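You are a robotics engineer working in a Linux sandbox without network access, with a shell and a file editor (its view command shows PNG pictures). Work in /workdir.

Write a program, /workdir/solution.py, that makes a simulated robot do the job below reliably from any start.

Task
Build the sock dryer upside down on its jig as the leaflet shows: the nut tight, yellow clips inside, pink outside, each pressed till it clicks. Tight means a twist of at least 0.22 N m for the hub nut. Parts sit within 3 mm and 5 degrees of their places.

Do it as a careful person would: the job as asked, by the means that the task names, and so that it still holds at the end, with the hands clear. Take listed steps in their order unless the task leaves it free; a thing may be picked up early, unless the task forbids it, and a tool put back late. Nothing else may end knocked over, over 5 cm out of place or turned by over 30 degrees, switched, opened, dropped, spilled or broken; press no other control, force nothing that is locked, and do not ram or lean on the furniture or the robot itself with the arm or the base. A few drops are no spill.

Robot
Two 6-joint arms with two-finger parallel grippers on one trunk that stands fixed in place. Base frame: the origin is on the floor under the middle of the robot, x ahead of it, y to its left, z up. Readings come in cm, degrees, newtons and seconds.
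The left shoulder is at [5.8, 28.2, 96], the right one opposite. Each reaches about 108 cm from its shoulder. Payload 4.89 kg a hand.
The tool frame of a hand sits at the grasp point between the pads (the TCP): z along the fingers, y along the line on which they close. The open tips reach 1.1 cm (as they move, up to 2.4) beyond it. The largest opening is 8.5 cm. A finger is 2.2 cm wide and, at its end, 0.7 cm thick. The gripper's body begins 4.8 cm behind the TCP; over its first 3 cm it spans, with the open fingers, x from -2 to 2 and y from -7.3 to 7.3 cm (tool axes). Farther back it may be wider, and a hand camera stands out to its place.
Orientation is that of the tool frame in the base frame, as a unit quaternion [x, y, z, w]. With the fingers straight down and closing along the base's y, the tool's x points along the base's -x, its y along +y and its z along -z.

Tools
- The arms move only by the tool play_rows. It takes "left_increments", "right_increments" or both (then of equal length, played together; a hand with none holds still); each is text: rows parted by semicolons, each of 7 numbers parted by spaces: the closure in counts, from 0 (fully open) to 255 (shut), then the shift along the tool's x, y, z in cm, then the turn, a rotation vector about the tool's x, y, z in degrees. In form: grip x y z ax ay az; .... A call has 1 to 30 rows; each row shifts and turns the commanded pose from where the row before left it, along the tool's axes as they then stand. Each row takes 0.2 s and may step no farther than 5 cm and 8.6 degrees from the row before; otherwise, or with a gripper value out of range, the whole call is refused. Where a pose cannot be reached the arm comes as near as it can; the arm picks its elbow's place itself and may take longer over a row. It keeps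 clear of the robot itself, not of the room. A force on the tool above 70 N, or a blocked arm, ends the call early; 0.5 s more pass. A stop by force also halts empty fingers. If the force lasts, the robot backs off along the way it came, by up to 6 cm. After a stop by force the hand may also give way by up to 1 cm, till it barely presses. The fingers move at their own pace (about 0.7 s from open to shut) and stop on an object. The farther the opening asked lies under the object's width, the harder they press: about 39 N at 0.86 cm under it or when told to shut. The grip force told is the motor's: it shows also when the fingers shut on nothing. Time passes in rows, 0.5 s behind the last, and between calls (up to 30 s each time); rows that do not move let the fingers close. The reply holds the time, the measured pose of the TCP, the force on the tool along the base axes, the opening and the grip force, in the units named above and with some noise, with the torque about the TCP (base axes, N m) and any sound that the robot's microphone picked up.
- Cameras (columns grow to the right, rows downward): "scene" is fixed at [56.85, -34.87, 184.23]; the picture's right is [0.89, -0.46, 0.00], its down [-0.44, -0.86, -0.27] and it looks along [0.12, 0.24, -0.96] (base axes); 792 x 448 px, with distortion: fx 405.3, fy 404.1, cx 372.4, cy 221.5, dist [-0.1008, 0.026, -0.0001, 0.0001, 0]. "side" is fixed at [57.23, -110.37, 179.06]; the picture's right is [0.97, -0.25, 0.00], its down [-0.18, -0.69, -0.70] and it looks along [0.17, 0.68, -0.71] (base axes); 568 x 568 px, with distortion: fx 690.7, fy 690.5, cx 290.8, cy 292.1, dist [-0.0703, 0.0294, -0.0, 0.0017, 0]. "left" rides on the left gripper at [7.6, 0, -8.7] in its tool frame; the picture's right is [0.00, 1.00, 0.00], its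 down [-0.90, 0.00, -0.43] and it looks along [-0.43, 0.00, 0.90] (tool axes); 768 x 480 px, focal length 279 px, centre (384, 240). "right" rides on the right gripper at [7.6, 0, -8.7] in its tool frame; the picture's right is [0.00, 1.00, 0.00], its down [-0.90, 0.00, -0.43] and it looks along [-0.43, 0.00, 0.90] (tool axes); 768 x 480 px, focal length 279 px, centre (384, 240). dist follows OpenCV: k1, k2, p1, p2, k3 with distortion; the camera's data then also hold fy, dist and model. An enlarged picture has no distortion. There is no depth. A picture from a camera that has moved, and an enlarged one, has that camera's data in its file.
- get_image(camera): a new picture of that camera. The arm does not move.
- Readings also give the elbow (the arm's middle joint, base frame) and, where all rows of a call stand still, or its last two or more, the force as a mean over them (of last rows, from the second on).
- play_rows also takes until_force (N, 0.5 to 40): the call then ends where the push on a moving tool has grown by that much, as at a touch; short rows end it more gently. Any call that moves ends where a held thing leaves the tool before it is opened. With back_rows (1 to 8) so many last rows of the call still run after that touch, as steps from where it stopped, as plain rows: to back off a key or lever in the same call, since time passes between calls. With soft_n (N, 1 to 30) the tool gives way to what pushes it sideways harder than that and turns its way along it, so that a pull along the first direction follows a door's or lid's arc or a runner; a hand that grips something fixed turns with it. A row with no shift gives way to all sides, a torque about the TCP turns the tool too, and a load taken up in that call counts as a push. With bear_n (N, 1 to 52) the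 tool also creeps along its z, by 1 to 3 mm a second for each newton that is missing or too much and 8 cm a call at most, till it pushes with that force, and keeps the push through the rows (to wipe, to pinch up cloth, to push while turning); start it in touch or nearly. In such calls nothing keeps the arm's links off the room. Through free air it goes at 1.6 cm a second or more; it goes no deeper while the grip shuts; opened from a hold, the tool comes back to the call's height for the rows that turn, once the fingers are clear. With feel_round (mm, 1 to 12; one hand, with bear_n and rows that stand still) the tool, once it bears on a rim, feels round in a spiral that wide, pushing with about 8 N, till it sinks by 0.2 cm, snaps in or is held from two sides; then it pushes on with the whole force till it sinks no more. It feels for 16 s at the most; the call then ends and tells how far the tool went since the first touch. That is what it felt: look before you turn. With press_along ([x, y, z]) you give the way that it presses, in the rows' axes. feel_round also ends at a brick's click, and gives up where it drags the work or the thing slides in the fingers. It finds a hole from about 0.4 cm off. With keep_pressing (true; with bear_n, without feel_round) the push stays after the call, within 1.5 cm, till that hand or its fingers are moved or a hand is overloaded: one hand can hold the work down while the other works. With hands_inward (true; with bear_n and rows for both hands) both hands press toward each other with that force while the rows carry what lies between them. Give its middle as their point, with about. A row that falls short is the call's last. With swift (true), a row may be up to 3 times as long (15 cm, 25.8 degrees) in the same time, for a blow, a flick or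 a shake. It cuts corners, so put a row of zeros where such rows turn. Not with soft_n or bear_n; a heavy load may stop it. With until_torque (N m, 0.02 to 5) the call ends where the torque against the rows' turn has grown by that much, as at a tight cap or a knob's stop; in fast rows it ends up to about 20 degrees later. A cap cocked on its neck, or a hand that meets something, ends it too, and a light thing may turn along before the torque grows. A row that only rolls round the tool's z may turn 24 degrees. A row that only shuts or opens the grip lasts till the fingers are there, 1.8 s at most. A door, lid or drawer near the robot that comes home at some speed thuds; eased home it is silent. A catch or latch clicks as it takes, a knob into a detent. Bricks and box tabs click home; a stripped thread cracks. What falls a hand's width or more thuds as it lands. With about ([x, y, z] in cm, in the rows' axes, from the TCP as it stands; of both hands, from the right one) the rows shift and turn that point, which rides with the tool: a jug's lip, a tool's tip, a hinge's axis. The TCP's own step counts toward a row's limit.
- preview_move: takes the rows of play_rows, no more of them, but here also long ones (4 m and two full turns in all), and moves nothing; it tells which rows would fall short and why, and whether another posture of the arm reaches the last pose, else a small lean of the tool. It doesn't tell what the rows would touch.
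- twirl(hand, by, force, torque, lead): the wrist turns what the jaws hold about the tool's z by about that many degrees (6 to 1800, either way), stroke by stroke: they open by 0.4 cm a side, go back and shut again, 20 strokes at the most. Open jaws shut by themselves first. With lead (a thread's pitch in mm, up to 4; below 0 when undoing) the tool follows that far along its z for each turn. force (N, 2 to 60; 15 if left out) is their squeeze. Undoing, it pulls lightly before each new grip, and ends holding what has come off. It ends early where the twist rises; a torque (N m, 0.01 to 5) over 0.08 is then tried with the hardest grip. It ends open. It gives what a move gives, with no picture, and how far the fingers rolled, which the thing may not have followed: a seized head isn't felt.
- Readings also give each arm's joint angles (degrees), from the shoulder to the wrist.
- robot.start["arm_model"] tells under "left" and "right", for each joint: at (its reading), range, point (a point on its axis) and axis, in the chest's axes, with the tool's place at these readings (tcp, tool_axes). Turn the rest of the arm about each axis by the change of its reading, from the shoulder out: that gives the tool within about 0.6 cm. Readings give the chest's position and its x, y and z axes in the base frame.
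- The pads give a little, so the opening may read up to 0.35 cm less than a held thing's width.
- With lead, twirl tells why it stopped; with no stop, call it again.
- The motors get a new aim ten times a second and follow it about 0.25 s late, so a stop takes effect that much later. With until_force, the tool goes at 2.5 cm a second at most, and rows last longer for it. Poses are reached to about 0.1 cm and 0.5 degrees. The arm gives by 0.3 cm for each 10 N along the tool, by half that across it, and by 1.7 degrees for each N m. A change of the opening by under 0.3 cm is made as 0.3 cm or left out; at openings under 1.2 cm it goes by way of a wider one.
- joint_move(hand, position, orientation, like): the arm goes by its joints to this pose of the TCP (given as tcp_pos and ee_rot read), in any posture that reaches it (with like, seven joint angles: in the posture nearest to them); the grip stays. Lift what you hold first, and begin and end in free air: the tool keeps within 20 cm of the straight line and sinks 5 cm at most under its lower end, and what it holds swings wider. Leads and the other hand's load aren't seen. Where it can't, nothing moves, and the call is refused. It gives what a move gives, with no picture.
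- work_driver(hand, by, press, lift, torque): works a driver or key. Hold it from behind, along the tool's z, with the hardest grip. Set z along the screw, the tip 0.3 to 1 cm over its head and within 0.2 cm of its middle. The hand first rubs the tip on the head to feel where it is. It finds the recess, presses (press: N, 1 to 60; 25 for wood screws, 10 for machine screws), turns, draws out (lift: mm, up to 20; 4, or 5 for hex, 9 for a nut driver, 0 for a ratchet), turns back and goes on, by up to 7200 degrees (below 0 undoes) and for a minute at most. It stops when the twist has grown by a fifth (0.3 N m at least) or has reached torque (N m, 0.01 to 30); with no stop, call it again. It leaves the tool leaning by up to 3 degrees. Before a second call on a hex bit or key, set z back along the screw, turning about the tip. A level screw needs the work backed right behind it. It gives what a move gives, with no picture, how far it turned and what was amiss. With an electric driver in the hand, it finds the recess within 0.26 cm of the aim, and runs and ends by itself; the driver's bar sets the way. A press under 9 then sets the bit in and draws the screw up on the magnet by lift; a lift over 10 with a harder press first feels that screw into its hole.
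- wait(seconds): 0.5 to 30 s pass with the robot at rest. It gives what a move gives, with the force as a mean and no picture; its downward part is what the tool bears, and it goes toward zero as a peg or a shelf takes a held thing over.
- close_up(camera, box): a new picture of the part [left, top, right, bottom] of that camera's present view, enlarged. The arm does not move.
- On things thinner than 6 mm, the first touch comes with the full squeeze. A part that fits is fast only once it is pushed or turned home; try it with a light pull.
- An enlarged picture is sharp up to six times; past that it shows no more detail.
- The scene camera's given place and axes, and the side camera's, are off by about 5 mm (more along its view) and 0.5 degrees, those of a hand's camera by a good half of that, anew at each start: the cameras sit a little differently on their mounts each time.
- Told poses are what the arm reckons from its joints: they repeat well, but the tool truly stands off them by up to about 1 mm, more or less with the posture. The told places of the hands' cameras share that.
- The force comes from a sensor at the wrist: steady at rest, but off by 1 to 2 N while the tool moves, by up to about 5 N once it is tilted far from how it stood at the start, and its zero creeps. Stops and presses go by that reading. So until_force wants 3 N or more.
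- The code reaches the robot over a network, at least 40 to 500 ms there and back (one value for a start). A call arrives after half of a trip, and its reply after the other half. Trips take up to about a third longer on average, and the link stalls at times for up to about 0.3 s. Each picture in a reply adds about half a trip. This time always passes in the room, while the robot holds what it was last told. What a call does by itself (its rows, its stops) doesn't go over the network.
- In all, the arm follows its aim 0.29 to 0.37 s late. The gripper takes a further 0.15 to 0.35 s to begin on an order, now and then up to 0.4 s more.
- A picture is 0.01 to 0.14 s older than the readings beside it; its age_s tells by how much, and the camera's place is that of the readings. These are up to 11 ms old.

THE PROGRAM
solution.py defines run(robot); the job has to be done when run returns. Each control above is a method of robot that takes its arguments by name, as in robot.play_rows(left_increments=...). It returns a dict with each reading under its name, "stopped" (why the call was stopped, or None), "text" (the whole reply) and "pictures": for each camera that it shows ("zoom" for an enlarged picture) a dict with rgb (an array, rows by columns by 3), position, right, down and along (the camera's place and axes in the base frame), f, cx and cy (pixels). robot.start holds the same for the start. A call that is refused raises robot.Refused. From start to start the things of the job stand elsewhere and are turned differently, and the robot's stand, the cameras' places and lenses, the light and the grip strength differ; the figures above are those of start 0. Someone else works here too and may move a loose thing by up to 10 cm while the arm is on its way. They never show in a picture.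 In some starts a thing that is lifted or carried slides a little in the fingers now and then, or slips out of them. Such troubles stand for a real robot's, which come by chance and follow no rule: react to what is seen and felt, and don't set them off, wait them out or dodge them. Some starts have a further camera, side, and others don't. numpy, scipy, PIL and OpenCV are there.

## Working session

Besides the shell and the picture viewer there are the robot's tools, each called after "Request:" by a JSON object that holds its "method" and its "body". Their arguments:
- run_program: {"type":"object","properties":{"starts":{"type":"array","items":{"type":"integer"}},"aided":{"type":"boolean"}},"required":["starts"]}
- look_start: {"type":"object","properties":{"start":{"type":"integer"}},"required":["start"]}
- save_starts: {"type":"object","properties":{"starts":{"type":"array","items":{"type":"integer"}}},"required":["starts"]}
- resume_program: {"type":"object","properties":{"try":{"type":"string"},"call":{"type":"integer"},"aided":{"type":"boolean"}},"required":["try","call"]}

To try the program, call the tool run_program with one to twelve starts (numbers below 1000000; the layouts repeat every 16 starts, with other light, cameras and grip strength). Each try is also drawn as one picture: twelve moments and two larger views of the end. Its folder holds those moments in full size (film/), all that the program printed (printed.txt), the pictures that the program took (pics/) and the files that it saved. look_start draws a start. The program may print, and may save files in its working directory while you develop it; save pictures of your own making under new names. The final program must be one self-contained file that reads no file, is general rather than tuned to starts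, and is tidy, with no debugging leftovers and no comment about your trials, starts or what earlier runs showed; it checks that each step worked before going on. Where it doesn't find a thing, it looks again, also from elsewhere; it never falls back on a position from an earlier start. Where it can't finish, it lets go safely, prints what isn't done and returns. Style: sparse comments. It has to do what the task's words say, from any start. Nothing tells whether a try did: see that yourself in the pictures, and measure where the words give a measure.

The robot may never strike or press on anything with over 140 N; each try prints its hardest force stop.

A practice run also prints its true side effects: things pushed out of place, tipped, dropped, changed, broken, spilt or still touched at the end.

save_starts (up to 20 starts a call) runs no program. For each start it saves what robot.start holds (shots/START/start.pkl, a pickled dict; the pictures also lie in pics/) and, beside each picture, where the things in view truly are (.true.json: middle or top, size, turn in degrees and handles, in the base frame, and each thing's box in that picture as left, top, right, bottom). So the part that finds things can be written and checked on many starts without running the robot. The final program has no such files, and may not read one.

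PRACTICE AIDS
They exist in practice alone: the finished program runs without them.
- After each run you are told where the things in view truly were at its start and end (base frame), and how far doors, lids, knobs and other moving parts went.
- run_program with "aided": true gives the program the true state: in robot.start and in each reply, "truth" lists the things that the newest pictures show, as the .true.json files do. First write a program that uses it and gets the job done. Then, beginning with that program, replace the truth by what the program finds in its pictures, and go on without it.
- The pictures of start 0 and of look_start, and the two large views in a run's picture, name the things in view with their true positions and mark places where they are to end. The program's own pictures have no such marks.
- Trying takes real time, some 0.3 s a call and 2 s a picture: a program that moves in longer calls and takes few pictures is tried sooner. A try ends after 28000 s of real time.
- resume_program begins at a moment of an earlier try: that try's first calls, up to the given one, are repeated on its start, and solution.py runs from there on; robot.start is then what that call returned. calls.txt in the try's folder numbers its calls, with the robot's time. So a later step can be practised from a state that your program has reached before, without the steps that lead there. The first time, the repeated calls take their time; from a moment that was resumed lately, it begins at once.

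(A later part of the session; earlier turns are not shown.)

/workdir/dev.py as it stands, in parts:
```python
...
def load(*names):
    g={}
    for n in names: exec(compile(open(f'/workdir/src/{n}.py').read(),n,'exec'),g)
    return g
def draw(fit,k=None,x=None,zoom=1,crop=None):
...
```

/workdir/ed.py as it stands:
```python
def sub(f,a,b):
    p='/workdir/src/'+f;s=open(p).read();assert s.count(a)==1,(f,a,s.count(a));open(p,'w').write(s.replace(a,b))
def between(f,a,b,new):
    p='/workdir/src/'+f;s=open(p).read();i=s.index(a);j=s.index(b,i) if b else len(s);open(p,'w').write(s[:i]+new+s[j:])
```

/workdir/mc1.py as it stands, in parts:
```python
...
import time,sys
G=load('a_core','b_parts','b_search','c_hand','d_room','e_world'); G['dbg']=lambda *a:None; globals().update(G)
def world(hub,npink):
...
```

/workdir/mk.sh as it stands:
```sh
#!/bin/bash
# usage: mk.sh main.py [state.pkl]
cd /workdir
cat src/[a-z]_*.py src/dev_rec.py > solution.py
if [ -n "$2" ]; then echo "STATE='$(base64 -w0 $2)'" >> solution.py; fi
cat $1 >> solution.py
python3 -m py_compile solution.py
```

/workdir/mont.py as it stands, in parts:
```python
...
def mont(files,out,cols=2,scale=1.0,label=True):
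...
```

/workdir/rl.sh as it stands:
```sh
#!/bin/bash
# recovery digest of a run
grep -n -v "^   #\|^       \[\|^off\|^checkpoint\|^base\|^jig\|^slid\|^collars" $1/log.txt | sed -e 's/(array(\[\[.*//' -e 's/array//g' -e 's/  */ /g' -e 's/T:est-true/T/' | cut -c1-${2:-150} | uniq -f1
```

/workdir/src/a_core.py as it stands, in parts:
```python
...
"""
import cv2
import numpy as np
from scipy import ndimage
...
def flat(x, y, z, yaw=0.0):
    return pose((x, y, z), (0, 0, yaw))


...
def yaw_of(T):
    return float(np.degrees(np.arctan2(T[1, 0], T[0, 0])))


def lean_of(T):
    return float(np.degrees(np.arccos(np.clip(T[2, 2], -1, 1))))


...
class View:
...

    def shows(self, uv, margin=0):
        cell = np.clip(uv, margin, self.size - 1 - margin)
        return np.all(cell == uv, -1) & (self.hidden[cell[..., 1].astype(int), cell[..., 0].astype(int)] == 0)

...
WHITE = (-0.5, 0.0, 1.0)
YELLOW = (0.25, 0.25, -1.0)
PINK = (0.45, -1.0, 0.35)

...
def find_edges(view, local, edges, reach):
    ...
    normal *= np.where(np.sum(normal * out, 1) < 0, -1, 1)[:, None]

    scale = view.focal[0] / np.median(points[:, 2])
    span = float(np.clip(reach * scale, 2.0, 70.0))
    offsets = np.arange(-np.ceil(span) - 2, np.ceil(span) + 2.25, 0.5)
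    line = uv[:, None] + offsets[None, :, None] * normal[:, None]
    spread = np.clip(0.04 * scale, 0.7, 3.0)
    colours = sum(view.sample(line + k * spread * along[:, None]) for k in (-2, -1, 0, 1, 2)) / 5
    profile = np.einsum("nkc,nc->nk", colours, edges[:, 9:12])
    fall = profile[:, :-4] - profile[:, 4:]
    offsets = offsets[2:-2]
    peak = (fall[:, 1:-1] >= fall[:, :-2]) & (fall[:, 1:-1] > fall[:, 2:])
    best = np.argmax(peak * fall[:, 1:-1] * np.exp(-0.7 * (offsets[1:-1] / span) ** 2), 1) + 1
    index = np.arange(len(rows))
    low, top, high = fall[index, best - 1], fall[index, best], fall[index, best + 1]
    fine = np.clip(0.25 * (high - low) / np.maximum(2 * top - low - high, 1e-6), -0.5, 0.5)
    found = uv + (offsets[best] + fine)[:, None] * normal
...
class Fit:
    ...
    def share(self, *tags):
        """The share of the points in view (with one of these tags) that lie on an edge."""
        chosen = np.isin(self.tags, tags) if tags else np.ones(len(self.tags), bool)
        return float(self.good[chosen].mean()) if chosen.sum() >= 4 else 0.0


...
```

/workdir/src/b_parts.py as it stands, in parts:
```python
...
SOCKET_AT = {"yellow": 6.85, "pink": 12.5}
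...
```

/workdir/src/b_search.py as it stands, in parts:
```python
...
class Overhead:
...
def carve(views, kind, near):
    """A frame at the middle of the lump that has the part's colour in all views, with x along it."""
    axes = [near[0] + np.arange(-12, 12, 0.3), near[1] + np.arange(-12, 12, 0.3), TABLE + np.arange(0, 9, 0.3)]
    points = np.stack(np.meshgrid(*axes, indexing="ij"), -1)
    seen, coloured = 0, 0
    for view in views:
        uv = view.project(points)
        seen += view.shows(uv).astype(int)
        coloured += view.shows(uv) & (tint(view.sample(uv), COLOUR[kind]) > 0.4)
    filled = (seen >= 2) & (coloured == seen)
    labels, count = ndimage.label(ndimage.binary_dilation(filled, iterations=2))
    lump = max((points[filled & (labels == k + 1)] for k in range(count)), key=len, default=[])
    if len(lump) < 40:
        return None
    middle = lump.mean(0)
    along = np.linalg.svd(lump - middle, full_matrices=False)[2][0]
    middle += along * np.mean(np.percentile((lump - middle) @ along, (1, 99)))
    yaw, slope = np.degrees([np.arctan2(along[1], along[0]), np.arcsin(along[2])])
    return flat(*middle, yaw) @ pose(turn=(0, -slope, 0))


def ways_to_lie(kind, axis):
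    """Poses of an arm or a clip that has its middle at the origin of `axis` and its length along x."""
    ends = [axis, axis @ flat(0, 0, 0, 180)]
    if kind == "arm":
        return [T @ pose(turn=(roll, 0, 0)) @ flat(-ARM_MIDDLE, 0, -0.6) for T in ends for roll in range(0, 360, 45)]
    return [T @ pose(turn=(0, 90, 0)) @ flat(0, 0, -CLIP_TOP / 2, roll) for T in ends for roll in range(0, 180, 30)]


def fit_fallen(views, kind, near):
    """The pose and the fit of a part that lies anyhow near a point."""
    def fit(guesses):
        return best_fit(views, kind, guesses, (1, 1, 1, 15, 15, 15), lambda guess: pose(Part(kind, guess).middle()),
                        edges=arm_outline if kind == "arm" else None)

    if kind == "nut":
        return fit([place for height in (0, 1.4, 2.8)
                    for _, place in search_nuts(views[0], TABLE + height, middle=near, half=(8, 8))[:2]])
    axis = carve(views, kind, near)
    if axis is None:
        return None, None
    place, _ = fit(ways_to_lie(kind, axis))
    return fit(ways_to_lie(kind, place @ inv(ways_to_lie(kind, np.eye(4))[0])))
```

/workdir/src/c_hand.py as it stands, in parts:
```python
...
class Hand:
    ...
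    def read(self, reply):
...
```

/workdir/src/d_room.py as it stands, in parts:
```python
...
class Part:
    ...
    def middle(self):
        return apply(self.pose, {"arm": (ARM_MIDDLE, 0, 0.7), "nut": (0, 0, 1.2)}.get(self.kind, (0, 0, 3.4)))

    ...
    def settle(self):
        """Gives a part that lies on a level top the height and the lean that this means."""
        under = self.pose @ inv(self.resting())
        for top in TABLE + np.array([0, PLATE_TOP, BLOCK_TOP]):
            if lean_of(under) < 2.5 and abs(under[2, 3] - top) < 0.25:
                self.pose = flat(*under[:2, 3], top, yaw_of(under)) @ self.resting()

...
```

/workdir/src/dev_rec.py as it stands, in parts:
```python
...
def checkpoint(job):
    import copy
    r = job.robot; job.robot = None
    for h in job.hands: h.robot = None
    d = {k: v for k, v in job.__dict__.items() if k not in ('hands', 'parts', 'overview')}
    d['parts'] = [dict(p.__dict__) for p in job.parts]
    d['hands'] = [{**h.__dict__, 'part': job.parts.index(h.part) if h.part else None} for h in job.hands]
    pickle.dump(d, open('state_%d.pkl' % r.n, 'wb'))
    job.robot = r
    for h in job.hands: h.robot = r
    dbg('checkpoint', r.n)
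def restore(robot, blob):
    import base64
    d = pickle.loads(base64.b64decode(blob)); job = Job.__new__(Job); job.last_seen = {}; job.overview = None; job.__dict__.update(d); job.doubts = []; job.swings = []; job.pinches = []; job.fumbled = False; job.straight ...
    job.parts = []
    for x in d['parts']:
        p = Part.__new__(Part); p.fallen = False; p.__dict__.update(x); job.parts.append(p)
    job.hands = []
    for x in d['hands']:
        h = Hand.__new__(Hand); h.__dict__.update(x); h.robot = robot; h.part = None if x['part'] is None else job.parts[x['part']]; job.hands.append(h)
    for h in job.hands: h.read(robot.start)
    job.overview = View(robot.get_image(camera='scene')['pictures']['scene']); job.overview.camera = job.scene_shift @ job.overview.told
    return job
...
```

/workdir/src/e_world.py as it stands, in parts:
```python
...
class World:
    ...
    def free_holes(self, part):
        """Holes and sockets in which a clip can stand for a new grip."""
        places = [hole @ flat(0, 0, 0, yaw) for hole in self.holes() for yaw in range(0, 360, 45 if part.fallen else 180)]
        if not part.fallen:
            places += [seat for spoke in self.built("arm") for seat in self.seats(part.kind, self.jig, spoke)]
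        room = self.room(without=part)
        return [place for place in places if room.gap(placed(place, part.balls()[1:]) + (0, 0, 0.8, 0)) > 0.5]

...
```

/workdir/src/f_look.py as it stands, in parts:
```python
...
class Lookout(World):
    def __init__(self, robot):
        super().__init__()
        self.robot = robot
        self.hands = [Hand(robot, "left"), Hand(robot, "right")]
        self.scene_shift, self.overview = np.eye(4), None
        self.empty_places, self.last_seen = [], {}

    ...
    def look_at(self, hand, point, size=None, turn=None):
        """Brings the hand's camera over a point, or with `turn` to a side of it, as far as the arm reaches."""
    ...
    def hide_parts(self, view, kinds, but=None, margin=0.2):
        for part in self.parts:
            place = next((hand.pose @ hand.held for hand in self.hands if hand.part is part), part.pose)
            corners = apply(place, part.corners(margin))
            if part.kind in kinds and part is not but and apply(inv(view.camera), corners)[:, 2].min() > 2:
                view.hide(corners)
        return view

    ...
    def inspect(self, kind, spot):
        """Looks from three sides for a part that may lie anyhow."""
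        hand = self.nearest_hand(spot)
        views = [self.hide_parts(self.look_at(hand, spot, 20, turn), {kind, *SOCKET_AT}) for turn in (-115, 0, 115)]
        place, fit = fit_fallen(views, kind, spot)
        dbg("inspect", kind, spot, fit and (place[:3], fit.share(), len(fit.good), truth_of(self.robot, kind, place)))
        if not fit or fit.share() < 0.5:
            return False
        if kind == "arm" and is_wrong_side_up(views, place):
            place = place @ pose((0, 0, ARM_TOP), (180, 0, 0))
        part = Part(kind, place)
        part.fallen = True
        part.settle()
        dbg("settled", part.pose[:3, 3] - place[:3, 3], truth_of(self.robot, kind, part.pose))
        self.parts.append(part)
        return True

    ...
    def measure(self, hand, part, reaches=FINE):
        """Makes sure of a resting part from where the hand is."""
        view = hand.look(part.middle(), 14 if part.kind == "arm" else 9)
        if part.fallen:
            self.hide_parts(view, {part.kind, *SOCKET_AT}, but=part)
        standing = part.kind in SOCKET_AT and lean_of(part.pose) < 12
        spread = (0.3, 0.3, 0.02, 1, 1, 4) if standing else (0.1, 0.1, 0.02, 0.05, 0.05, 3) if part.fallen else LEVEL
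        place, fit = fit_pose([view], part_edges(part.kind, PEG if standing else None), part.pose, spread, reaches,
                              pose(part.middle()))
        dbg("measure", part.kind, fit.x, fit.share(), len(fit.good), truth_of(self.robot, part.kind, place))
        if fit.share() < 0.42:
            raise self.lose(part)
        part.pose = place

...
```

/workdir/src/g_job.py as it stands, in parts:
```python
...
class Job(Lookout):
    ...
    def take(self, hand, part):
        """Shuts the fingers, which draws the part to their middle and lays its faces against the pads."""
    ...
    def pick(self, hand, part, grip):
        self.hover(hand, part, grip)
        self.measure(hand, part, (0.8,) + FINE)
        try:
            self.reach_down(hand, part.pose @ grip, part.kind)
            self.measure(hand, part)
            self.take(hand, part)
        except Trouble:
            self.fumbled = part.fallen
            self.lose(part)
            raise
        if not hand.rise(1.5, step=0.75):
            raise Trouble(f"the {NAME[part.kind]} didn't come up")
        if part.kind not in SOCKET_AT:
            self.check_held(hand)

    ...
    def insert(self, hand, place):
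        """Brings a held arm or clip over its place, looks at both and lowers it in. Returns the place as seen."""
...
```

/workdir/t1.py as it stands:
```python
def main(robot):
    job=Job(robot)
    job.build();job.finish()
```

View /tmp/m.png

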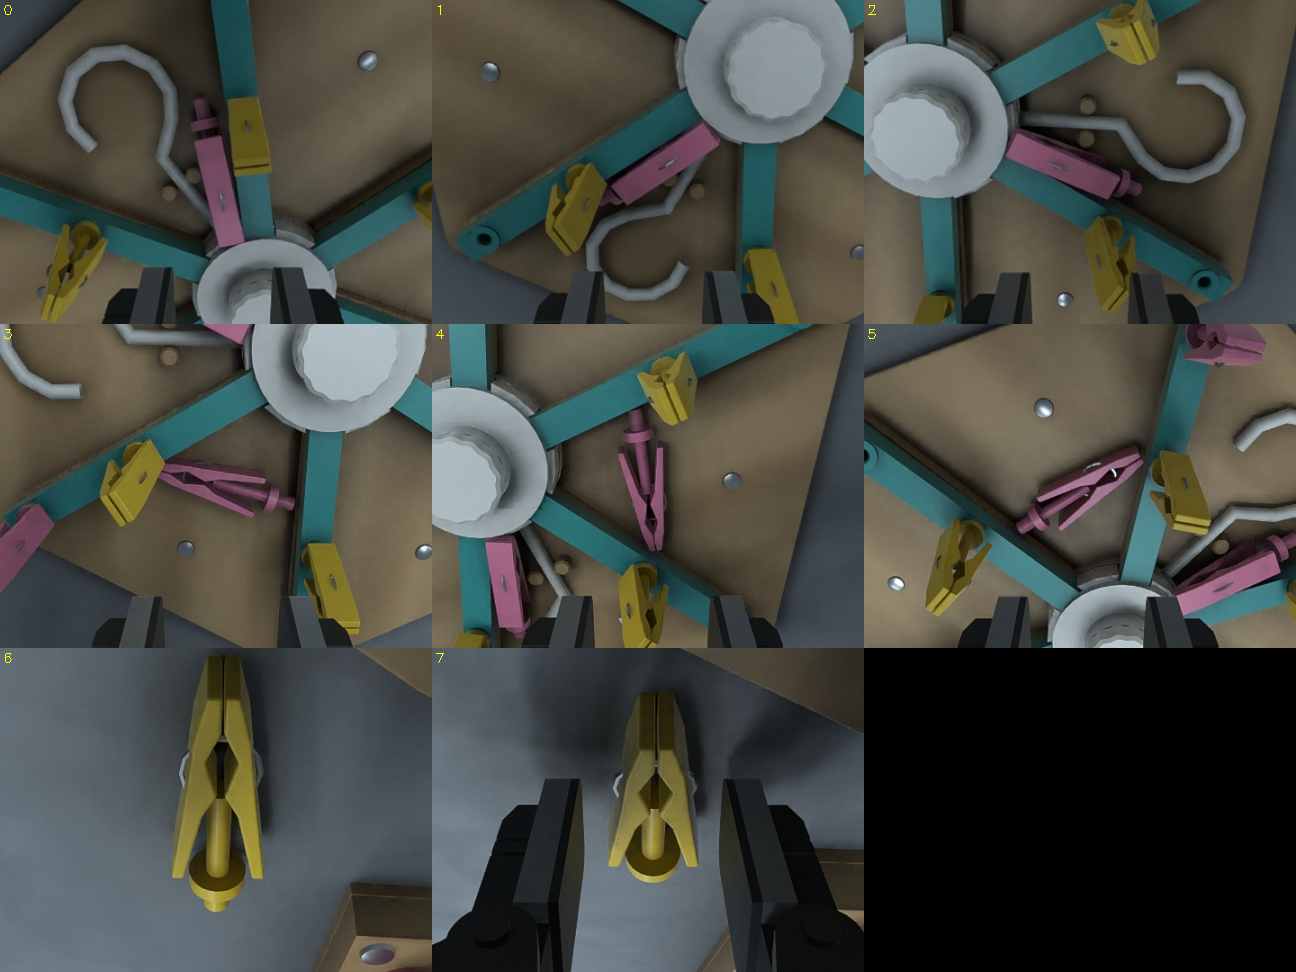

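```bash
cd /workdir; cat > /tmp/d.py <<'E'
import sys; sys.path.insert(0,'/workdir')
from dev import *; from mont import mont
def mkG(mode):
    g={}
    for n in ('a_core','b_parts','b_search','c_hand','d_room'):
        s=open(f'/workdir/src/{n}.py').read()
        if mode and n=='a_core':
            s=s.replace('    profile = np.einsum(',f'    colours = 100 * colours / (colours.mean(2, keepdims=True) + {mode})\n    profile = np.einsum(')
            s=s.replace('YELLOW = (0.25, 0.25, -1.0)','YELLOW = (0.1, 0.6, -0.7)').replace('PINK = (0.45, -1.0, 0.35)','PINK = (0.45, -1.0, 0.55)')
        if n=='b_search':
            s=s.replace('''    lump = max((points[filled & (labels == k + 1)] for k in range(count)), key=len, default=[])
    if len(lump) < 40:
        return None
''','''    lumps = [lump for lump in (points[filled & (labels == k + 1)] for k in range(count)) if len(lump) >= 40]
    if not lumps:
        return None
    lump = max(lumps, key=lambda lump: len(lump) / (4 + np.sum((lump.mean(0) - near)[:2] ** 2)))
''')
        exec(s,g)
    return g
sets=pickle.load(open('/tmp/sets28.pkl','rb'))+pickle.load(open('/tmp/sets29.pkl','rb'))[:13]
mode=int(sys.argv[1]); G=mkG(mode)
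for s in sets:
    vs=[]
    for d in s['views']:
        v=G['View'].__new__(G['View']); v.__dict__.update(d); vs.append(v)
    T,f=G['fit_fallen'](vs,s['kind'],s['near'])
    mid=G['Part'](s['kind'],T).middle()
    x=min((t for t in s['truth'] if s['kind'] in t['name']),key=lambda t:np.linalg.norm(mid-t['centre']))
    print(s['n'],s['kind'][0],round(f.share(),2),'roll %5.1f'%((np.degrees(np.arctan2(T[2,1],T[2,0]))+45)%180-45),'%5.1f'%(G['lean_of'](T)-x['tilt']),(mid-x['centre']).round(2))
E
python3 /tmp/d.py 0 > /tmp/d0.txt & python3 /tmp/d.py 40 > /tmp/d1.txt; wait; paste /tmp/d0.txt /tmp/d1.txt
```

```text
22 y 0.72 roll  -2.4  -0.6 [-0.06  0.02  0.12]	22 y 0.74 roll   0.2   0.1 [-0.05  0.03  0.1 ]
73 y 0.64 roll   1.4  -0.8 [ 0.11 -0.11  0.08]	73 y 0.7 roll   2.1  -1.2 [ 0.09 -0.12  0.12]
143 y 0.62 roll   0.7   1.5 [-0.01  0.12  0.06]	143 y 0.75 roll  -0.4   1.1 [-0.02  0.12  0.15]
162 y 0.75 roll  -0.6  -0.6 [0.   0.09 0.12]	162 y 0.76 roll  -0.8  -0.5 [0.01 0.09 0.12]
202 y 0.63 roll  88.7  -0.2 [ 0.02 -0.11  0.04]	202 y 0.66 roll  89.9  -0.6 [ 0.04 -0.13  0.1 ]
247 y 0.71 roll  88.4  -0.7 [-0.07  0.07  0.13]	247 y 0.73 roll  90.5  -1.4 [-0.07  0.07  0.2 ]
291 y 0.66 roll  27.2  -0.4 [-0.04  0.02 -0.01]	291 y 0.57 roll  68.5   0.1 [-0.1   0.02  0.14]
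335 y 0.56 roll  86.9  -1.5 [ 0.03 -0.08  0.12]	335 y 0.6 roll  85.8  -0.9 [ 0.03 -0.1   0.14]
367 y 0.31 roll  18.1 -54.4 [-0.14 -0.65 -0.66]	367 y 0.27 roll   1.4 -28.9 [ 0.05 -0.19  0.13]
430 y 0.69 roll   2.6   0.3 [-0.06  0.07  0.06]	430 y 0.69 roll   1.3   0.1 [-0.07  0.06  0.1 ]
24 y 0.58 roll  86.2  -0.8 [ 0.11 -0.03 -0.09]	24 y 0.65 roll  82.7  -1.5 [ 0.12 -0.03  0.02]
46 y 0.73 roll  88.8  -2.0 [ 0.04 -0.04  0.2 ]	46 y 0.72 roll  89.4  -1.8 [ 0.04 -0.05  0.2 ]
66 y 0.7 roll  88.9  -1.3 [ 0.05 -0.03  0.21]	66 y 0.61 roll  88.2  -1.2 [ 0.06 -0.05  0.24]
85 y 0.61 roll  86.9  -1.2 [ 0.08 -0.01  0.1 ]	85 y 0.58 roll  87.6  -1.0 [ 0.1  -0.02  0.12]
167 y 0.58 roll   0.7  -2.5 [-0.06  0.13  0.24]	167 y 0.66 roll   1.4  -2.2 [-0.07  0.14  0.22]
218 y 0.6 roll 106.1   1.3 [-0.07  0.08 -0.08]	218 y 0.61 roll  95.3   0.5 [-0.04  0.08 -0.02]
265 p 0.38 roll  29.8  81.9 [ 4.81 24.09 -1.57]	265 p 0.56 roll  -2.3  73.4 [ 4.75 24.05 -1.69]
316 p 0.82 roll   0.2   0.4 [-0.06  0.02  0.11]	316 p 0.79 roll   0.1   0.2 [-0.06  0.02  0.14]
395 p 0.77 roll  14.5   0.6 [-0.04  0.09  0.01]	395 p 0.63 roll  80.2   0.5 [-0.03  0.08  0.07]
441 p 0.6 roll  90.2  -1.3 [0.01 0.02 0.18]	441 p 0.63 roll  89.5  -1.0 [-0.    0.03  0.21]
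448 p 0.41 roll   6.3 -11.2 [ 2.45 -8.38  1.12]	448 p 0.54 roll  -0.7 -17.4 [ 2.44 -8.36  0.9 ]
506 p 0.64 roll  90.4  -1.0 [-0.01  0.04  0.15]	506 p 0.59 roll  89.4  -1.0 [-0.02  0.05  0.18]
513 p 0.41 roll  29.8  -8.2 [ 2.45 -8.35  1.04]	513 p 0.54 roll  -1.8 -17.5 [ 2.44 -8.37  0.89]
```

```bash
cd /workdir; python3 - <<'E'
from ed import *
sub('b_search.py','''    lump = max((points[filled & (labels == k + 1)] for k in range(count)), key=len, default=[])
    if len(lump) < 40:
        return None
''','''    lumps = [lump for lump in (points[filled & (labels == k + 1)] for k in range(count)) if len(lump) >= 40]
    if not lumps:
        return None
    lump = max(lumps, key=lambda lump: len(lump) / (16 + np.sum((lump.mean(0) - near)[:2] ** 2)))
''')
sub('a_core.py','''    def shows(self, uv, margin=0):''','''    def without_shadows(self):
        view = copy.copy(self)
        view.smooth = 110 * self.smooth / (self.smooth.mean(2, keepdims=True) + 20)
        return view

    def shows(self, uv, margin=0):''')
sub('a_core.py','import cv2\n','import copy\n\nimport cv2\n')
E
cat > /tmp/d.py <<'E'
import sys; sys.path.insert(0,'/workdir')
from dev import *; from mont import mont
G=load('a_core','b_parts','b_search','c_hand','d_room')
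sets=pickle.load(open('/tmp/sets28.pkl','rb'))+pickle.load(open('/tmp/sets29.pkl','rb'))[:13]
mode=int(sys.argv[1])
for s in sets:
    vs=[]
    for d in s['views']:
        v=G['View'].__new__(G['View']); v.__dict__.update(d); vs.append(v.without_shadows() if mode else v)
    T,f=G['fit_fallen'](vs,s['kind'],s['near'])
    mid=G['Part'](s['kind'],T).middle()
    x=min((t for t in s['truth'] if s['kind'] in t['name']),key=lambda t:np.linalg.norm(mid-t['centre']))
    print(s['n'],s['kind'][0],round(f.share(),2),'roll %5.1f'%((np.degrees(np.arctan2(T[2,1],T[2,0]))+45)%180-45),'%5.1f'%(G['lean_of'](T)-x['tilt']),(mid-x['centre']).round(2))
    if s['n']==367 and mode:
        print(G['carve'](vs,s['kind'],s['near']),x,file=sys.stderr)
        ims=draw(f)
        for im,v in zip(ims,vs): im[v.hidden>0]//=2
        mont([im[60:420,144:624] for im in ims],'/tmp/m.png',3,0.9)
E
python3 /tmp/d.py 0 > /tmp/d0.txt & python3 /tmp/d.py 1 > /tmp/d1.txt; wait; paste /tmp/d0.txt /tmp/d1.txt
```

```text
22 y 0.72 roll  -2.4  -0.6 [-0.06  0.02  0.12]	22 y 0.72 roll  -2.5  -0.9 [-0.06  0.02  0.16]
73 y 0.64 roll   1.4  -0.8 [ 0.11 -0.11  0.08]	73 y 0.63 roll   1.5  -2.1 [ 0.09 -0.14  0.17]
143 y 0.62 roll   0.7   1.5 [-0.01  0.12  0.06]	143 y 0.6 roll   2.5  -0.1 [-0.05  0.11  0.18]
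162 y 0.75 roll  -0.6  -0.6 [0.   0.09 0.12]	162 y 0.75 roll  -1.1  -0.8 [0.01 0.09 0.13]
202 y 0.63 roll  88.7  -0.2 [ 0.02 -0.11  0.04]	202 y 0.53 roll  89.8  -1.2 [ 0.04 -0.12  0.14]
247 y 0.71 roll  88.4  -0.7 [-0.07  0.07  0.13]	247 y 0.68 roll  91.3  -2.0 [-0.07  0.06  0.22]
291 y 0.66 roll  27.2  -0.4 [-0.04  0.02 -0.01]	291 y 0.49 roll  39.5   0.0 [-0.09  0.03  0.13]
335 y 0.56 roll  86.9  -1.5 [ 0.03 -0.08  0.12]	335 y 0.54 roll  85.4  -1.4 [ 0.02 -0.11  0.17]
367 y 0.31 roll  18.1 -54.4 [-0.14 -0.65 -0.66]	367 y 0.31 roll   0.3 -52.0 [-0.12 -0.57 -0.73]
430 y 0.69 roll   2.6   0.3 [-0.06  0.07  0.06]	430 y 0.68 roll   2.0   0.2 [-0.07  0.06  0.1 ]
24 y 0.58 roll  86.2  -0.8 [ 0.11 -0.03 -0.09]	24 y 0.58 roll  82.2  -2.0 [ 0.12 -0.03 -0.02]
46 y 0.73 roll  88.8  -2.0 [ 0.04 -0.04  0.2 ]	46 y 0.64 roll  90.2  -2.6 [ 0.04 -0.05  0.22]
66 y 0.7 roll  88.9  -1.3 [ 0.05 -0.03  0.21]	66 y 0.58 roll  88.6  -1.5 [ 0.07 -0.05  0.25]
85 y 0.61 roll  86.9  -1.2 [ 0.08 -0.01  0.1 ]	85 y 0.52 roll  88.1  -1.5 [ 0.1  -0.03  0.14]
167 y 0.58 roll   0.7  -2.5 [-0.06  0.13  0.24]	167 y 0.62 roll   0.7  -1.8 [-0.05  0.15  0.28]
218 y 0.6 roll 106.1   1.3 [-0.07  0.08 -0.08]	218 y 0.56 roll 124.7   0.8 [-0.06  0.05  0.01]
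265 p 0.38 roll  29.8  81.9 [ 4.81 24.09 -1.57]	265 p 0.5 roll  -3.7  73.3 [ 4.76 24.05 -1.68]
316 p 0.82 roll   0.2   0.4 [-0.06  0.02  0.11]	316 p 0.8 roll  -0.4   0.4 [-0.06  0.01  0.15]
395 p 0.77 roll  14.5   0.6 [-0.04  0.09  0.01]	395 p 0.62 roll  26.8   0.7 [-0.04  0.09  0.02]
441 p 0.6 roll  90.2  -1.3 [0.01 0.02 0.18]	441 p 0.55 roll  91.0  -1.0 [-0.01  0.02  0.23]
448 p 0.41 roll   6.3 -11.2 [ 2.45 -8.38  1.12]	448 p 0.48 roll  -0.9 -15.6 [ 2.45 -8.38  0.97]
506 p 0.64 roll  90.4  -1.0 [-0.01  0.04  0.15]	506 p 0.58 roll  90.6  -1.1 [-0.04  0.04  0.22]
513 p 0.41 roll  29.8  -8.2 [ 2.45 -8.35  1.04]	513 p 0.49 roll  -1.1 -15.7 [ 2.44 -8.4   1.05][[ 0.35598108 -0.83791704 -0.41372999 84.32840836]
 [ 0.54650773  0.54579761 -0.63516476 -1.92377637]
 [ 0.75802822  0.          0.65222176 76.96821699]
 [ 0.          0.          0.          1.        ]] {'name': 'yellow sock clip', 'centre': [84.3, -1.5, 77.6], 'size': [2.0, 1.3, 6.8], 'yaw': -130.0, 'tilt': 97, 'foot_top_z': [76.2, 79.0]}
```

View /tmp/m.png

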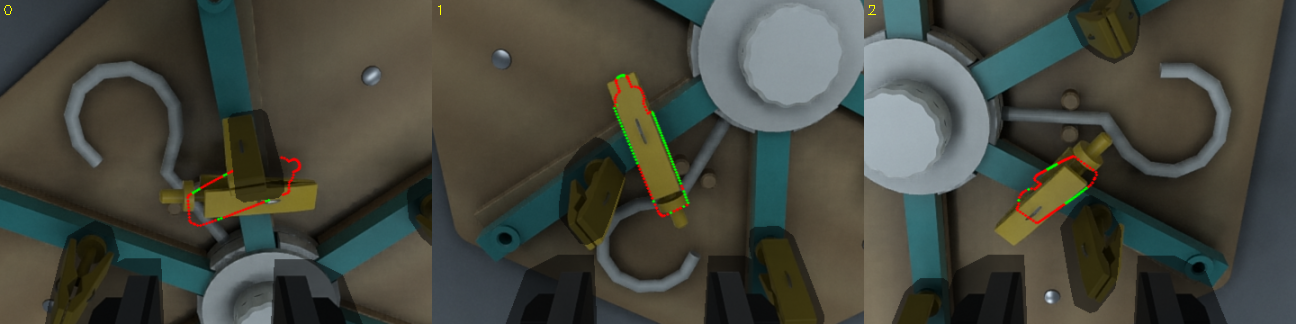

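```bash
cd /workdir; python3 - <<'E'
from ed import *
sub('b_search.py','''    place, _ = fit(ways_to_lie(kind, axis))
    return''','''    place, _ = fit(ways_to_lie(kind, axis) + ways_to_lie(kind, flat(*axis[:3, 3], yaw_of(axis))))
    if kind != "arm":
        views = views + [view.without_shadows() for view in views]
    return''')
sub('d_room.py','lean_of(under) < 2.5 and abs(under[2, 3] - top) < 0.25','lean_of(under) < 3 and abs(under[2, 3] - top) < 0.3')
E
time python3 /tmp/d.py 0
```

```text
22 y 0.71 roll  -2.4  -0.9 [-0.06  0.02  0.15]
73 y 0.62 roll   1.1  -0.8 [ 0.11 -0.11  0.09]
143 y 0.57 roll   2.6  -0.3 [-0.05  0.11  0.17]
162 y 0.74 roll  -1.0  -0.9 [0.01 0.09 0.13]
202 y 0.55 roll  90.4  -1.3 [ 0.04 -0.12  0.12]
247 y 0.67 roll  90.4  -1.7 [-0.08  0.07  0.2 ]
291 y 0.62 roll  10.2  -0.1 [-0.06  0.03  0.07]
335 y 0.55 roll  86.3  -1.8 [ 0.03 -0.09  0.14]
367 y 0.64 roll   0.4  -0.1 [ 0.08 -0.14  0.12]
430 y 0.68 roll   2.2   0.1 [-0.07  0.06  0.09]
24 y 0.57 roll  84.5  -1.2 [ 0.11 -0.04 -0.08]
46 y 0.68 roll  89.4  -2.0 [ 0.04 -0.05  0.2 ]
66 y 0.63 roll  88.9  -1.7 [ 0.06 -0.04  0.23]
85 y 0.56 roll  88.3  -1.5 [ 0.09 -0.02  0.12]
167 y 0.57 roll   0.9  -2.3 [-0.05  0.14  0.25]
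218 y 0.59 roll 109.4   1.5 [-0.07  0.08 -0.1 ]
265 p 0.46 roll  -1.8  75.8 [ 4.77 24.03 -1.62]
316 p 0.82 roll   0.0   0.4 [-0.06  0.01  0.13]
395 p 0.7 roll  31.5   0.6 [-0.04  0.09  0.02]
441 p 0.57 roll  90.7  -1.3 [0.   0.02 0.21]
448 p 0.42 roll   8.1 -14.4 [ 2.48 -8.33  1.02]
506 p 0.6 roll  90.6  -1.1 [-0.03  0.04  0.19]
513 p 0.46 roll  -1.3 -14.7 [ 2.44 -8.4   1.01]
real	1m17.775s
user	1m15.758s
sys	0m0.849s
```

```bash
cd /workdir; python3 - <<'E'
from ed import *
sub('f_look.py','''        views = [self.hide_parts(self.look_at(hand, spot, 20, turn), {kind, *SOCKET_AT}) for turn in (-115, 0, 115)]
''','''        views = [self.hide_parts(self.look_at(hand, spot, 20, turn + (0, 35, -35)[self.puzzles % 3]), {kind, *SOCKET_AT})
                 for turn in (-115, 0, 115)]
''')
sub('f_look.py','''        if not fit or fit.share() < 0.5:
            return False
''','''        if not fit or fit.share() < (0.37 if kind in SOCKET_AT else 0.5):
            self.puzzles += 1
            return False
''')
sub('f_look.py','self.empty_places, self.last_seen = [], {}','self.empty_places, self.last_seen, self.puzzles = [], {}, 0')
sub('f_look.py','        if fit.share() < 0.42:\n','        if fit.share() < (0.3 if part.fallen else 0.42):\n')
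sub('g_job.py','''            self.measure(hand, part)
            self.take(hand, part)
''','''            if not part.fallen:
                self.measure(hand, part)
            self.take(hand, part)
''')
sub('dev_rec.py','job.pinches = [];','job.pinches = []; job.puzzles = 0;')
E
./mk.sh t1.py
```

```text
(no output)
```

Request:
{"method": "run_program", "body": {"starts": [43,44,45,46,47], "aided": true}}

```text
start 43: the program ran to its end; ended at 1037 s after 473 calls; force stops 0; side effects: none; picture: runs/030_start43/film.png
truly, at the start (base frame, cm): dryer arm middle [63.8, 25.7, 74.7], turned -108.0 degrees; dryer arm middle [74.3, -25.2, 74.7], turned 9.0 degrees; dryer arm middle [72.5, 12.5, 74.7], turned -155.0 degrees; dryer arm middle [66.8, -35.7, 74.7], turned -175.0 degrees; dryer arm middle [60.3, 3.5, 74.7], turned 89.0 degrees; dryer arm middle [69.6, -50.6, 74.7], turned -26.0 degrees; hub nut middle [72.5, 27.3, 75.2], turned 171.0 degrees; yellow sock clip middle [80.0, 33.0, 78.0], turned -90.0 degrees; yellow sock clip middle [80.0, 27.5, 78.0], turned -90.0 degrees; yellow sock clip middle [80.0, 22.0, 78.0], turned -90.0 degrees; yellow sock clip middle [85.6, 33.0, 78.0], turned -90.0 degrees; yellow sock clip middle [85.6, 27.5, 78.0], turned -90.0 degrees; yellow sock clip middle [85.6, 22.0, 78.0], turned -90.0 degrees; pink sock clip middle [80.0, -30.0, 78.0], turned -90.0 degrees; pink sock clip middle [80.0, -35.5, 78.0], turned -90.0 degrees; pink sock clip middle [80.0, -41.0, 78.0], turned -90.0 degrees
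truly, at the end (base frame, cm): dryer arm middle [85.9, 0.4, 76.3], turned 30.0 degrees; dryer arm middle [70.8, -8.5, 76.3], turned -149.0 degrees; dryer arm middle [86.0, -8.4, 76.3], turned -29.0 degrees; dryer arm middle [78.2, -12.9, 76.3], turned -91.0 degrees; dryer arm middle [78.3, 4.7, 76.3], turned 90.0 degrees; dryer arm middle [70.8, 0.4, 76.3], turned 150.0 degrees; hub nut middle [78.3, -4.1, 78.0], turned -162.0 degrees; yellow sock clip middle [70.5, -8.6, 79.4], turned 31.0 degrees; yellow sock clip middle [78.2, -13.2, 79.4], turned -91.0 degrees; yellow sock clip middle [86.2, 0.5, 79.4], turned -150.0 degrees; yellow sock clip middle [70.5, 0.5, 79.4], turned 150.0 degrees; yellow sock clip middle [78.3, 5.1, 79.4], turned -90.0 degrees; yellow sock clip middle [86.3, -8.5, 79.4], turned 150.0 degrees; pink sock clip middle [91.0, 3.4, 79.4], turned -149.0 degrees; pink sock clip middle [78.1, -18.8, 79.4], turned 89.0 degrees; pink sock clip middle [65.6, 3.3, 79.4], turned -30.0 degrees
The dryer is built.

start 44: the program ran to its end; ended at 1023 s after 506 calls; force stops 0; side effects: none; picture: runs/030_start44/film.png
truly, at the start (base frame, cm): dryer arm middle [68.0, 25.3, 74.7], turned 151.0 degrees; dryer arm middle [68.5, -22.4, 74.7], turned -164.0 degrees; dryer arm middle [97.1, 31.4, 74.7], turned 76.0 degrees; dryer arm middle [96.0, -27.5, 74.7], turned 66.0 degrees; dryer arm middle [67.6, 41.6, 74.7], turned 88.0 degrees; dryer arm middle [97.2, -7.7, 74.7], turned 83.0 degrees; hub nut middle [96.0, 12.1, 75.2], turned -172.0 degrees; yellow sock clip middle [80.0, 38.0, 78.0], turned -90.0 degrees; yellow sock clip middle [80.0, 32.5, 78.0], turned -90.0 degrees; yellow sock clip middle [80.0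, 27.0, 78.0], turned -90.0 degrees; yellow sock clip middle [85.6, 38.0, 78.0], turned -90.0 degrees; yellow sock clip middle [85.6, 32.5, 78.0], turned -90.0 degrees; yellow sock clip middle [85.6, 27.0, 78.0], turned -90.0 degrees; pink sock clip middle [80.0, -25.0, 78.0], turned -90.0 degrees; pink sock clip middle [80.0, -30.5, 78.0], turned -90.0 degrees; pink sock clip middle [80.0, -36.0, 78.0], turned -90.0 degrees
truly, at the end (base frame, cm): dryer arm middle [85.9, 5.5, 76.3], turned 30.0 degrees; dryer arm middle [78.2, -7.7, 76.3], turned -90.0 degrees; dryer arm middle [85.9, -3.4, 76.3], turned -31.0 degrees; dryer arm middle [78.2, 9.8, 76.3], turned 91.0 degrees; dryer arm middle [70.7, -3.4, 76.3], turned -150.0 degrees; dryer arm middle [70.6, 5.4, 76.3], turned 151.0 degrees; hub nut middle [78.3, 1.0, 78.0], turned -158.0 degrees; yellow sock clip middle [70.3, 5.5, 79.4], turned 151.0 degrees; yellow sock clip middle [78.2, 10.1, 79.4], turned -89.0 degrees; yellow sock clip middle [86.1, -3.6, 79.4], turned 149.0 degrees; yellow sock clip middle [70.5, -3.5, 79.4], turned 31.0 degrees; yellow sock clip middle [78.2, -8.1, 79.4], turned 91.0 degrees; yellow sock clip middle [86.1, 5.7, 79.4], turned -150.0 degrees; pink sock clip middle [91.0, -6.4, 79.4], turned 149.0 degrees; pink sock clip middle [78.2, -13.7, 79.4], turned 90.0 degrees; pink sock clip middle [65.4, 8.3, 79.4], turned -30.0 degrees
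The dryer is built.

start 45: the program ran to its end; ended at 1102 s after 527 calls; force stops 0; side effects: none; picture: runs/030_start45/film.png
truly, at the start (base frame, cm): dryer arm middle [68.4, 17.0, 74.7], turned 173.0 degrees; dryer arm middle [73.1, -52.5, 74.7], turned -118.0 degrees; dryer arm middle [90.8, 9.5, 74.7], turned -19.0 degrees; dryer arm middle [58.9, -5.2, 74.7], turned 98.0 degrees; dryer arm middle [69.6, 27.9, 74.7], turned 72.0 degrees; dryer arm middle [97.9, -31.1, 74.7], turned 24.0 degrees; hub nut middle [85.8, 42.1, 75.2], turned 159.0 degrees; yellow sock clip middle [80.0, 33.0, 78.0], turned -90.0 degrees; yellow sock clip middle [80.0, 27.5, 78.0], turned -90.0 degrees; yellow sock clip middle [80.0, 22.0, 78.0], turned -90.0 degrees; yellow sock clip middle [85.6, 33.0, 78.0], turned -90.0 degrees; yellow sock clip middle [85.6, 27.5, 78.0], turned -90.0 degrees; yellow sock clip middle [85.6, 22.0, 78.0], turned -90.0 degrees; pink sock clip middle [80.0, -30.0, 78.0], turned -90.0 degrees; pink sock clip middle [80.0, -35.5, 78.0], turned -90.0 degrees; pink sock clip middle [80.0, -41.0, 78.0], turned -90.0 degrees
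truly, at the end (base frame, cm): dryer arm middle [70.7, 0.3, 76.3], turned 151.0 degrees; dryer arm middle [70.7, -8.4, 76.3], turned -150.0 degrees; dryer arm middle [85.9, -8.5, 76.3], turned -31.0 degrees; dryer arm middle [78.3, -12.8, 76.3], turned -90.0 degrees; dryer arm middle [85.9, 0.4, 76.3], turned 31.0 degrees; dryer arm middle [78.4, 4.7, 76.3], turned 90.0 degrees; hub nut middle [78.3, -4.0, 78.0], turned -180.0 degrees; yellow sock clip middle [70.4, 0.4, 79.4], turned 151.0 degrees; yellow sock clip middle [78.4, 5.0, 79.4], turned -89.0 degrees; yellow sock clip middle [86.2, -8.7, 79.4], turned 149.0 degrees; yellow sock clip middle [70.4, -8.6, 79.4], turned 31.0 degrees; yellow sock clip middle [78.3, -13.2, 79.4], turned 91.0 degrees; yellow sock clip middle [86.2, 0.6, 79.4], turned -149.0 degrees; pink sock clip middle [91.0, -11.5, 79.4], turned 150.0 degrees; pink sock clip middle [78.3, -18.8, 79.4], turned 89.0 degrees; pink sock clip middle [65.5, 3.1, 79.4], turned -29.0 degrees
The dryer is built.

start 46: the program ran to its end; ended at 1059 s after 478 calls; force stops 0; side effects: none; picture: runs/030_start46/film.png
truly, at the start (base frame, cm): dryer arm middle [61.3, 12.8, 74.7], turned 75.0 degrees; dryer arm middle [92.6, -37.5, 74.7], turned -65.0 degrees; dryer arm middle [72.7, 19.0, 74.7], turned -76.0 degrees; dryer arm middle [66.8, -36.9, 74.7], turned 1.0 degrees; dryer arm middle [99.0, 36.0, 74.7], turned 42.0 degrees; dryer arm middle [66.6, -58.4, 74.7], turned -72.0 degrees; hub nut middle [95.5, 16.3, 75.2], turned 1.0 degrees; yellow sock clip middle [80.0, 28.0, 78.0], turned -90.0 degrees; yellow sock clip middle [80.0, 22.5, 78.0], turned -90.0 degrees; yellow sock clip middle [80.0, 17.0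, 78.0], turned -90.0 degrees; yellow sock clip middle [85.6, 28.0, 78.0], turned -90.0 degrees; yellow sock clip middle [85.6, 22.5, 78.0], turned -90.0 degrees; yellow sock clip middle [85.6, 17.0, 78.0], turned -90.0 degrees; pink sock clip middle [80.0, -35.0, 78.0], turned -90.0 degrees; pink sock clip middle [80.0, -40.5, 78.0], turned -90.0 degrees; pink sock clip middle [80.0, -46.0, 78.0], turned -90.0 degrees
truly, at the end (base frame, cm): dryer arm middle [78.1, -0.3, 76.3], turned 91.0 degrees; dryer arm middle [85.7, -13.5, 76.3], turned -31.0 degrees; dryer arm middle [70.6, -4.7, 76.3], turned 150.0 degrees; dryer arm middle [78.1, -17.8, 76.3], turned -91.0 degrees; dryer arm middle [85.8, -4.6, 76.3], turned 30.0 degrees; dryer arm middle [70.6, -13.4, 76.3], turned -150.0 degrees; hub nut middle [78.2, -9.0, 78.0], turned 144.0 degrees; yellow sock clip middle [70.3, -4.5, 79.4], turned -29.0 degrees; yellow sock clip middle [78.1, 0.1, 79.4], turned -90.0 degrees; yellow sock clip middle [86.0, -13.6, 79.4], turned 149.0 degrees; yellow sock clip middle [70.3, -13.6, 79.4], turned 30.0 degrees; yellow sock clip middle [78.1, -18.1, 79.4], turned 89.0 degrees; yellow sock clip middle [86.1, -4.5, 79.4], turned -150.0 degrees; pink sock clip middle [90.8, -16.5, 79.4], turned 149.0 degrees; pink sock clip middle [78.1, 5.7, 79.4], turned -90.0 degrees; pink sock clip middle [65.4, -1.7, 79.4], turned -30.0 degrees
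The dryer is built.

start 47: the program ran to its end; ended at 1465 s after 735 calls; force stops 0; side effects: none; picture: runs/030_start47/film.png
truly, at the start (base frame, cm): dryer arm middle [70.2, 8.7, 74.7], turned -131.0 degrees; dryer arm middle [70.4, -30.0, 74.7], turned -71.0 degrees; dryer arm middle [73.7, 35.4, 74.7], turned 13.0 degrees; dryer arm middle [100.7, -27.2, 74.7], turned 89.0 degrees; dryer arm middle [77.0, 24.2, 74.7], turned -85.0 degrees; dryer arm middle [71.6, -47.0, 74.7], turned 21.0 degrees; hub nut middle [84.1, 45.5, 75.2], turned -4.0 degrees; yellow sock clip middle [85.0, 33.0, 78.0], turned -90.0 degrees; yellow sock clip middle [85.0, 27.5, 78.0], turned -90.0 degrees; yellow sock clip middle [85.0, 22.0, 78.0], turned -90.0 degrees; yellow sock clip middle [90.6, 33.0, 78.0], turned -90.0 degrees; yellow sock clip middle [90.6, 27.5, 78.0], turned -90.0 degrees; yellow sock clip middle [90.6, 22.0, 78.0], turned -90.0 degrees; pink sock clip middle [85.0, -30.0, 78.0], turned -90.0 degrees; pink sock clip middle [85.0, -35.5, 78.0], turned -90.0 degrees; pink sock clip middle [85.0, -41.0, 78.0], turned -90.0 degrees
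truly, at the end (base frame, cm): dryer arm middle [75.7, 0.5, 76.3], turned 150.0 degrees; dryer arm middle [75.7, -8.4, 76.3], turned -149.0 degrees; dryer arm middle [91.0, 0.4, 76.3], turned 30.0 degrees; dryer arm middle [83.3, 4.8, 76.3], turned 90.0 degrees; dryer arm middle [90.9, -8.4, 76.3], turned -30.0 degrees; dryer arm middle [83.2, -12.7, 76.3], turned -91.0 degrees; hub nut middle [83.3, -3.9, 78.0], turned 77.0 degrees; yellow sock clip middle [75.4, 0.6, 79.4], turned -30.0 degrees; yellow sock clip middle [83.3, 5.1, 79.4], turned -90.0 degrees; yellow sock clip middle [91.2, -8.6, 79.4], turned 150.0 degrees; yellow sock clip middle [75.4, -8.5, 79.4], turned 31.0 degrees; yellow sock clip middle [83.2, -13.0, 79.4], turned 89.0 degrees; yellow sock clip middle [91.3, 0.5, 79.4], turned -150.0 degrees; pink sock clip middle [96.0, -11.4, 79.4], turned 149.0 degrees; pink sock clip middle [83.3, 10.7, 79.4], turned -90.0 degrees; pink sock clip middle [70.6, -11.4, 79.4], turned 31.0 degrees
Trouble: the arm isn't where it was.
Trouble: the pink clip doesn't go into its place.
Trouble: the pink clip doesn't go into its place.
Trouble: the pink clip doesn't go into its place.
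The dryer is built.
```

```bash
cd /workdir; cat sm.sh; ./rl.sh runs/030_start47 170 | grep -v "^[0-9]*:measure\|pressed\|: \[" | grep -B14 -A3 "TROUBLE the pink" | head -75
```

```text
#!/bin/bash
# summary of runs
for d in "$@"; do echo "== $d: $(tail -1 $d/printed.txt | cut -c1-100) snaps $(grep -c 'heard: snap' $d/log.txt | awk '{print $1/2}') grip $(grep -m1 -A3 '^held' $d/log.txt | grep -o 'w 1[.0-9]* [.0-9]*' | head -1)"
grep "TROUBLE\|Error\|^tight\|left the tool" $d/log.txt | cut -c1-130
echo "stirs: $(grep '^stir' $d/log.txt | awk '{print $2}' | sort | uniq -c | tr -s ' \n' ' ') press: $(grep '^pressed' $d/log.txt | sed 's/\].*//' | awk '{printf "%d ", $NF}')"
echo "dryer checks: $(grep -c ^dryer $d/log.txt); last $(grep ^dryer $d/log.txt | tail -1 | sed "s/\].*//") $(grep ^misses $d/log.txt | tail -1)"
done
759:stir 0.07 [ 0.046 -0.031 1.034]
761:stir 0.13 [-0.033 0.059 0.934]
763:stir 0.2 [0.014 0.047 0.944]
765:stir 0.3 [-0.016 0.063 0.934]
770:held pink [-0.016 -0.002 0.02 0.073 -0.15 0.046] 0.938 48 T [-12.81 -7.65 1.98] yaw -59.7 tilt 0.2/0
778:stir 0.07 [0.018 0.041 1.002]
780:stir 0.13 [0.056 0.029 1.012]
782:stir 0.2 [-0.056 -0.009 1.021]
784:stir 0.3 [-0.021 -0. 1.042]
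789:held pink [-0.012 -0.001 0.008 0.038 -0.027 0.028] 0.935 46 T [-12.81 -7.58 2.08] yaw -60.0 tilt 0.6/0
797:stir 0.07 [-0.032 0.041 1.012]
799:stir 0.13 [0.022 0.018 1.021]
801:stir 0.2 [ 0.018 -0.026 1.032]
803:stir 0.3 [-0.002 0.054 0.962]
805:TROUBLE the pink clip doesn't go into its place
815:spots pink [ 83.379 -24.977 74. ] [([ 83.869, -24.843, 75.5 ])]
822:inspect pink [ 83.869 -24.843 75.5 ] 
825:settled [0. 0. 0.] T [-1.67 15.93 -0.53] yaw 88.9 tilt 0.5/0
--
847:stir 0.07 [-0.024 0.086 1.011]
849:stir 0.13 [0.045 0.055 1.031]
851:stir 0.2 [0.022 0.017 1.041]
853:stir 0.3 [0.005 0.059 1.021]
858:held pink [-0.024 -0.005 0.021 0.038 -0.118 0.013] 0.898 49 T [-13.01 -7.75 2.09] yaw -60.4 tilt 0.2/0
866:stir 0.07 [0.049 0.006 1.082]
868:stir 0.13 [0.009 0.119 1.012]
870:stir 0.2 [0.051 0.098 1.022]
872:stir 0.3 [-0.038 0.042 1.051]
877:held pink [-0.013 -0.003 0.013 -0.024 -0.062 -0.029] 0.939 49 T [-12.92 -7.71 2.09] yaw -60.4 tilt 0.1/0
885:stir 0.07 [ 0.001 -0.036 1.095]
887:stir 0.13 [0.048 0.069 1.046]
889:stir 0.2 [0.018 0.028 1.075]
891:stir 0.3 [-0.002 -0.002 1.105]
893:TROUBLE the pink clip doesn't go into its place
903:spots pink [ 83.416 -24.909 74. ] [([ 83.925, -24.918, 75.5 ])]
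910:inspect pink [ 83.925 -24.918 75.5 ] 
913:settled [0. 0. 0.] T [-1.74 16.01 -0.45] yaw 0.6 tilt 0.4/0
--
935:stir 0.07 [ 0.011 -0.012 1.117]
937:stir 0.13 [0.072 0.121 1.067]
939:stir 0.2 [0.006 0.085 1.077]
941:stir 0.3 [-0.066 -0.257 1.127]
946:held pink [-0.003 0. 0.005 0.032 -0.037 -0.002] 0.918 49 T [-13.03 -7.73 2.03] yaw -61.1 tilt 0.3/0
954:stir 0.07 [-0.024 0.061 1.123]
956:stir 0.13 [0.062 0.086 1.022]
958:stir 0.2 [0.006 0.054 1.033]
960:stir 0.3 [-0.006 0.026 1.072]
965:held pink [-0.012 0.001 0.012 -0.023 -0.053 -0.003] 0.98 49 T [-13.01 -7.68 2.03] yaw -61.2 tilt 0.1/0
973:stir 0.07 [0.069 0.066 1.063]
975:stir 0.13 [0.024 0.044 1.073]
977:stir 0.2 [-0.015 0. 1.133]
979:stir 0.3 [-0.038 -0.171 1.133]
981:TROUBLE the pink clip doesn't go into its place
991:spots pink [ 83.411 -24.97 74. ] [([ 83.937, -24.802, 75.5 ])]
998:inspect pink [ 83.937 -24.802 75.5 ] 
1001:settled [0. 0. 0.] T [-1.6 15.98 -0.48] yaw -87.7 tilt 0.4/0
```

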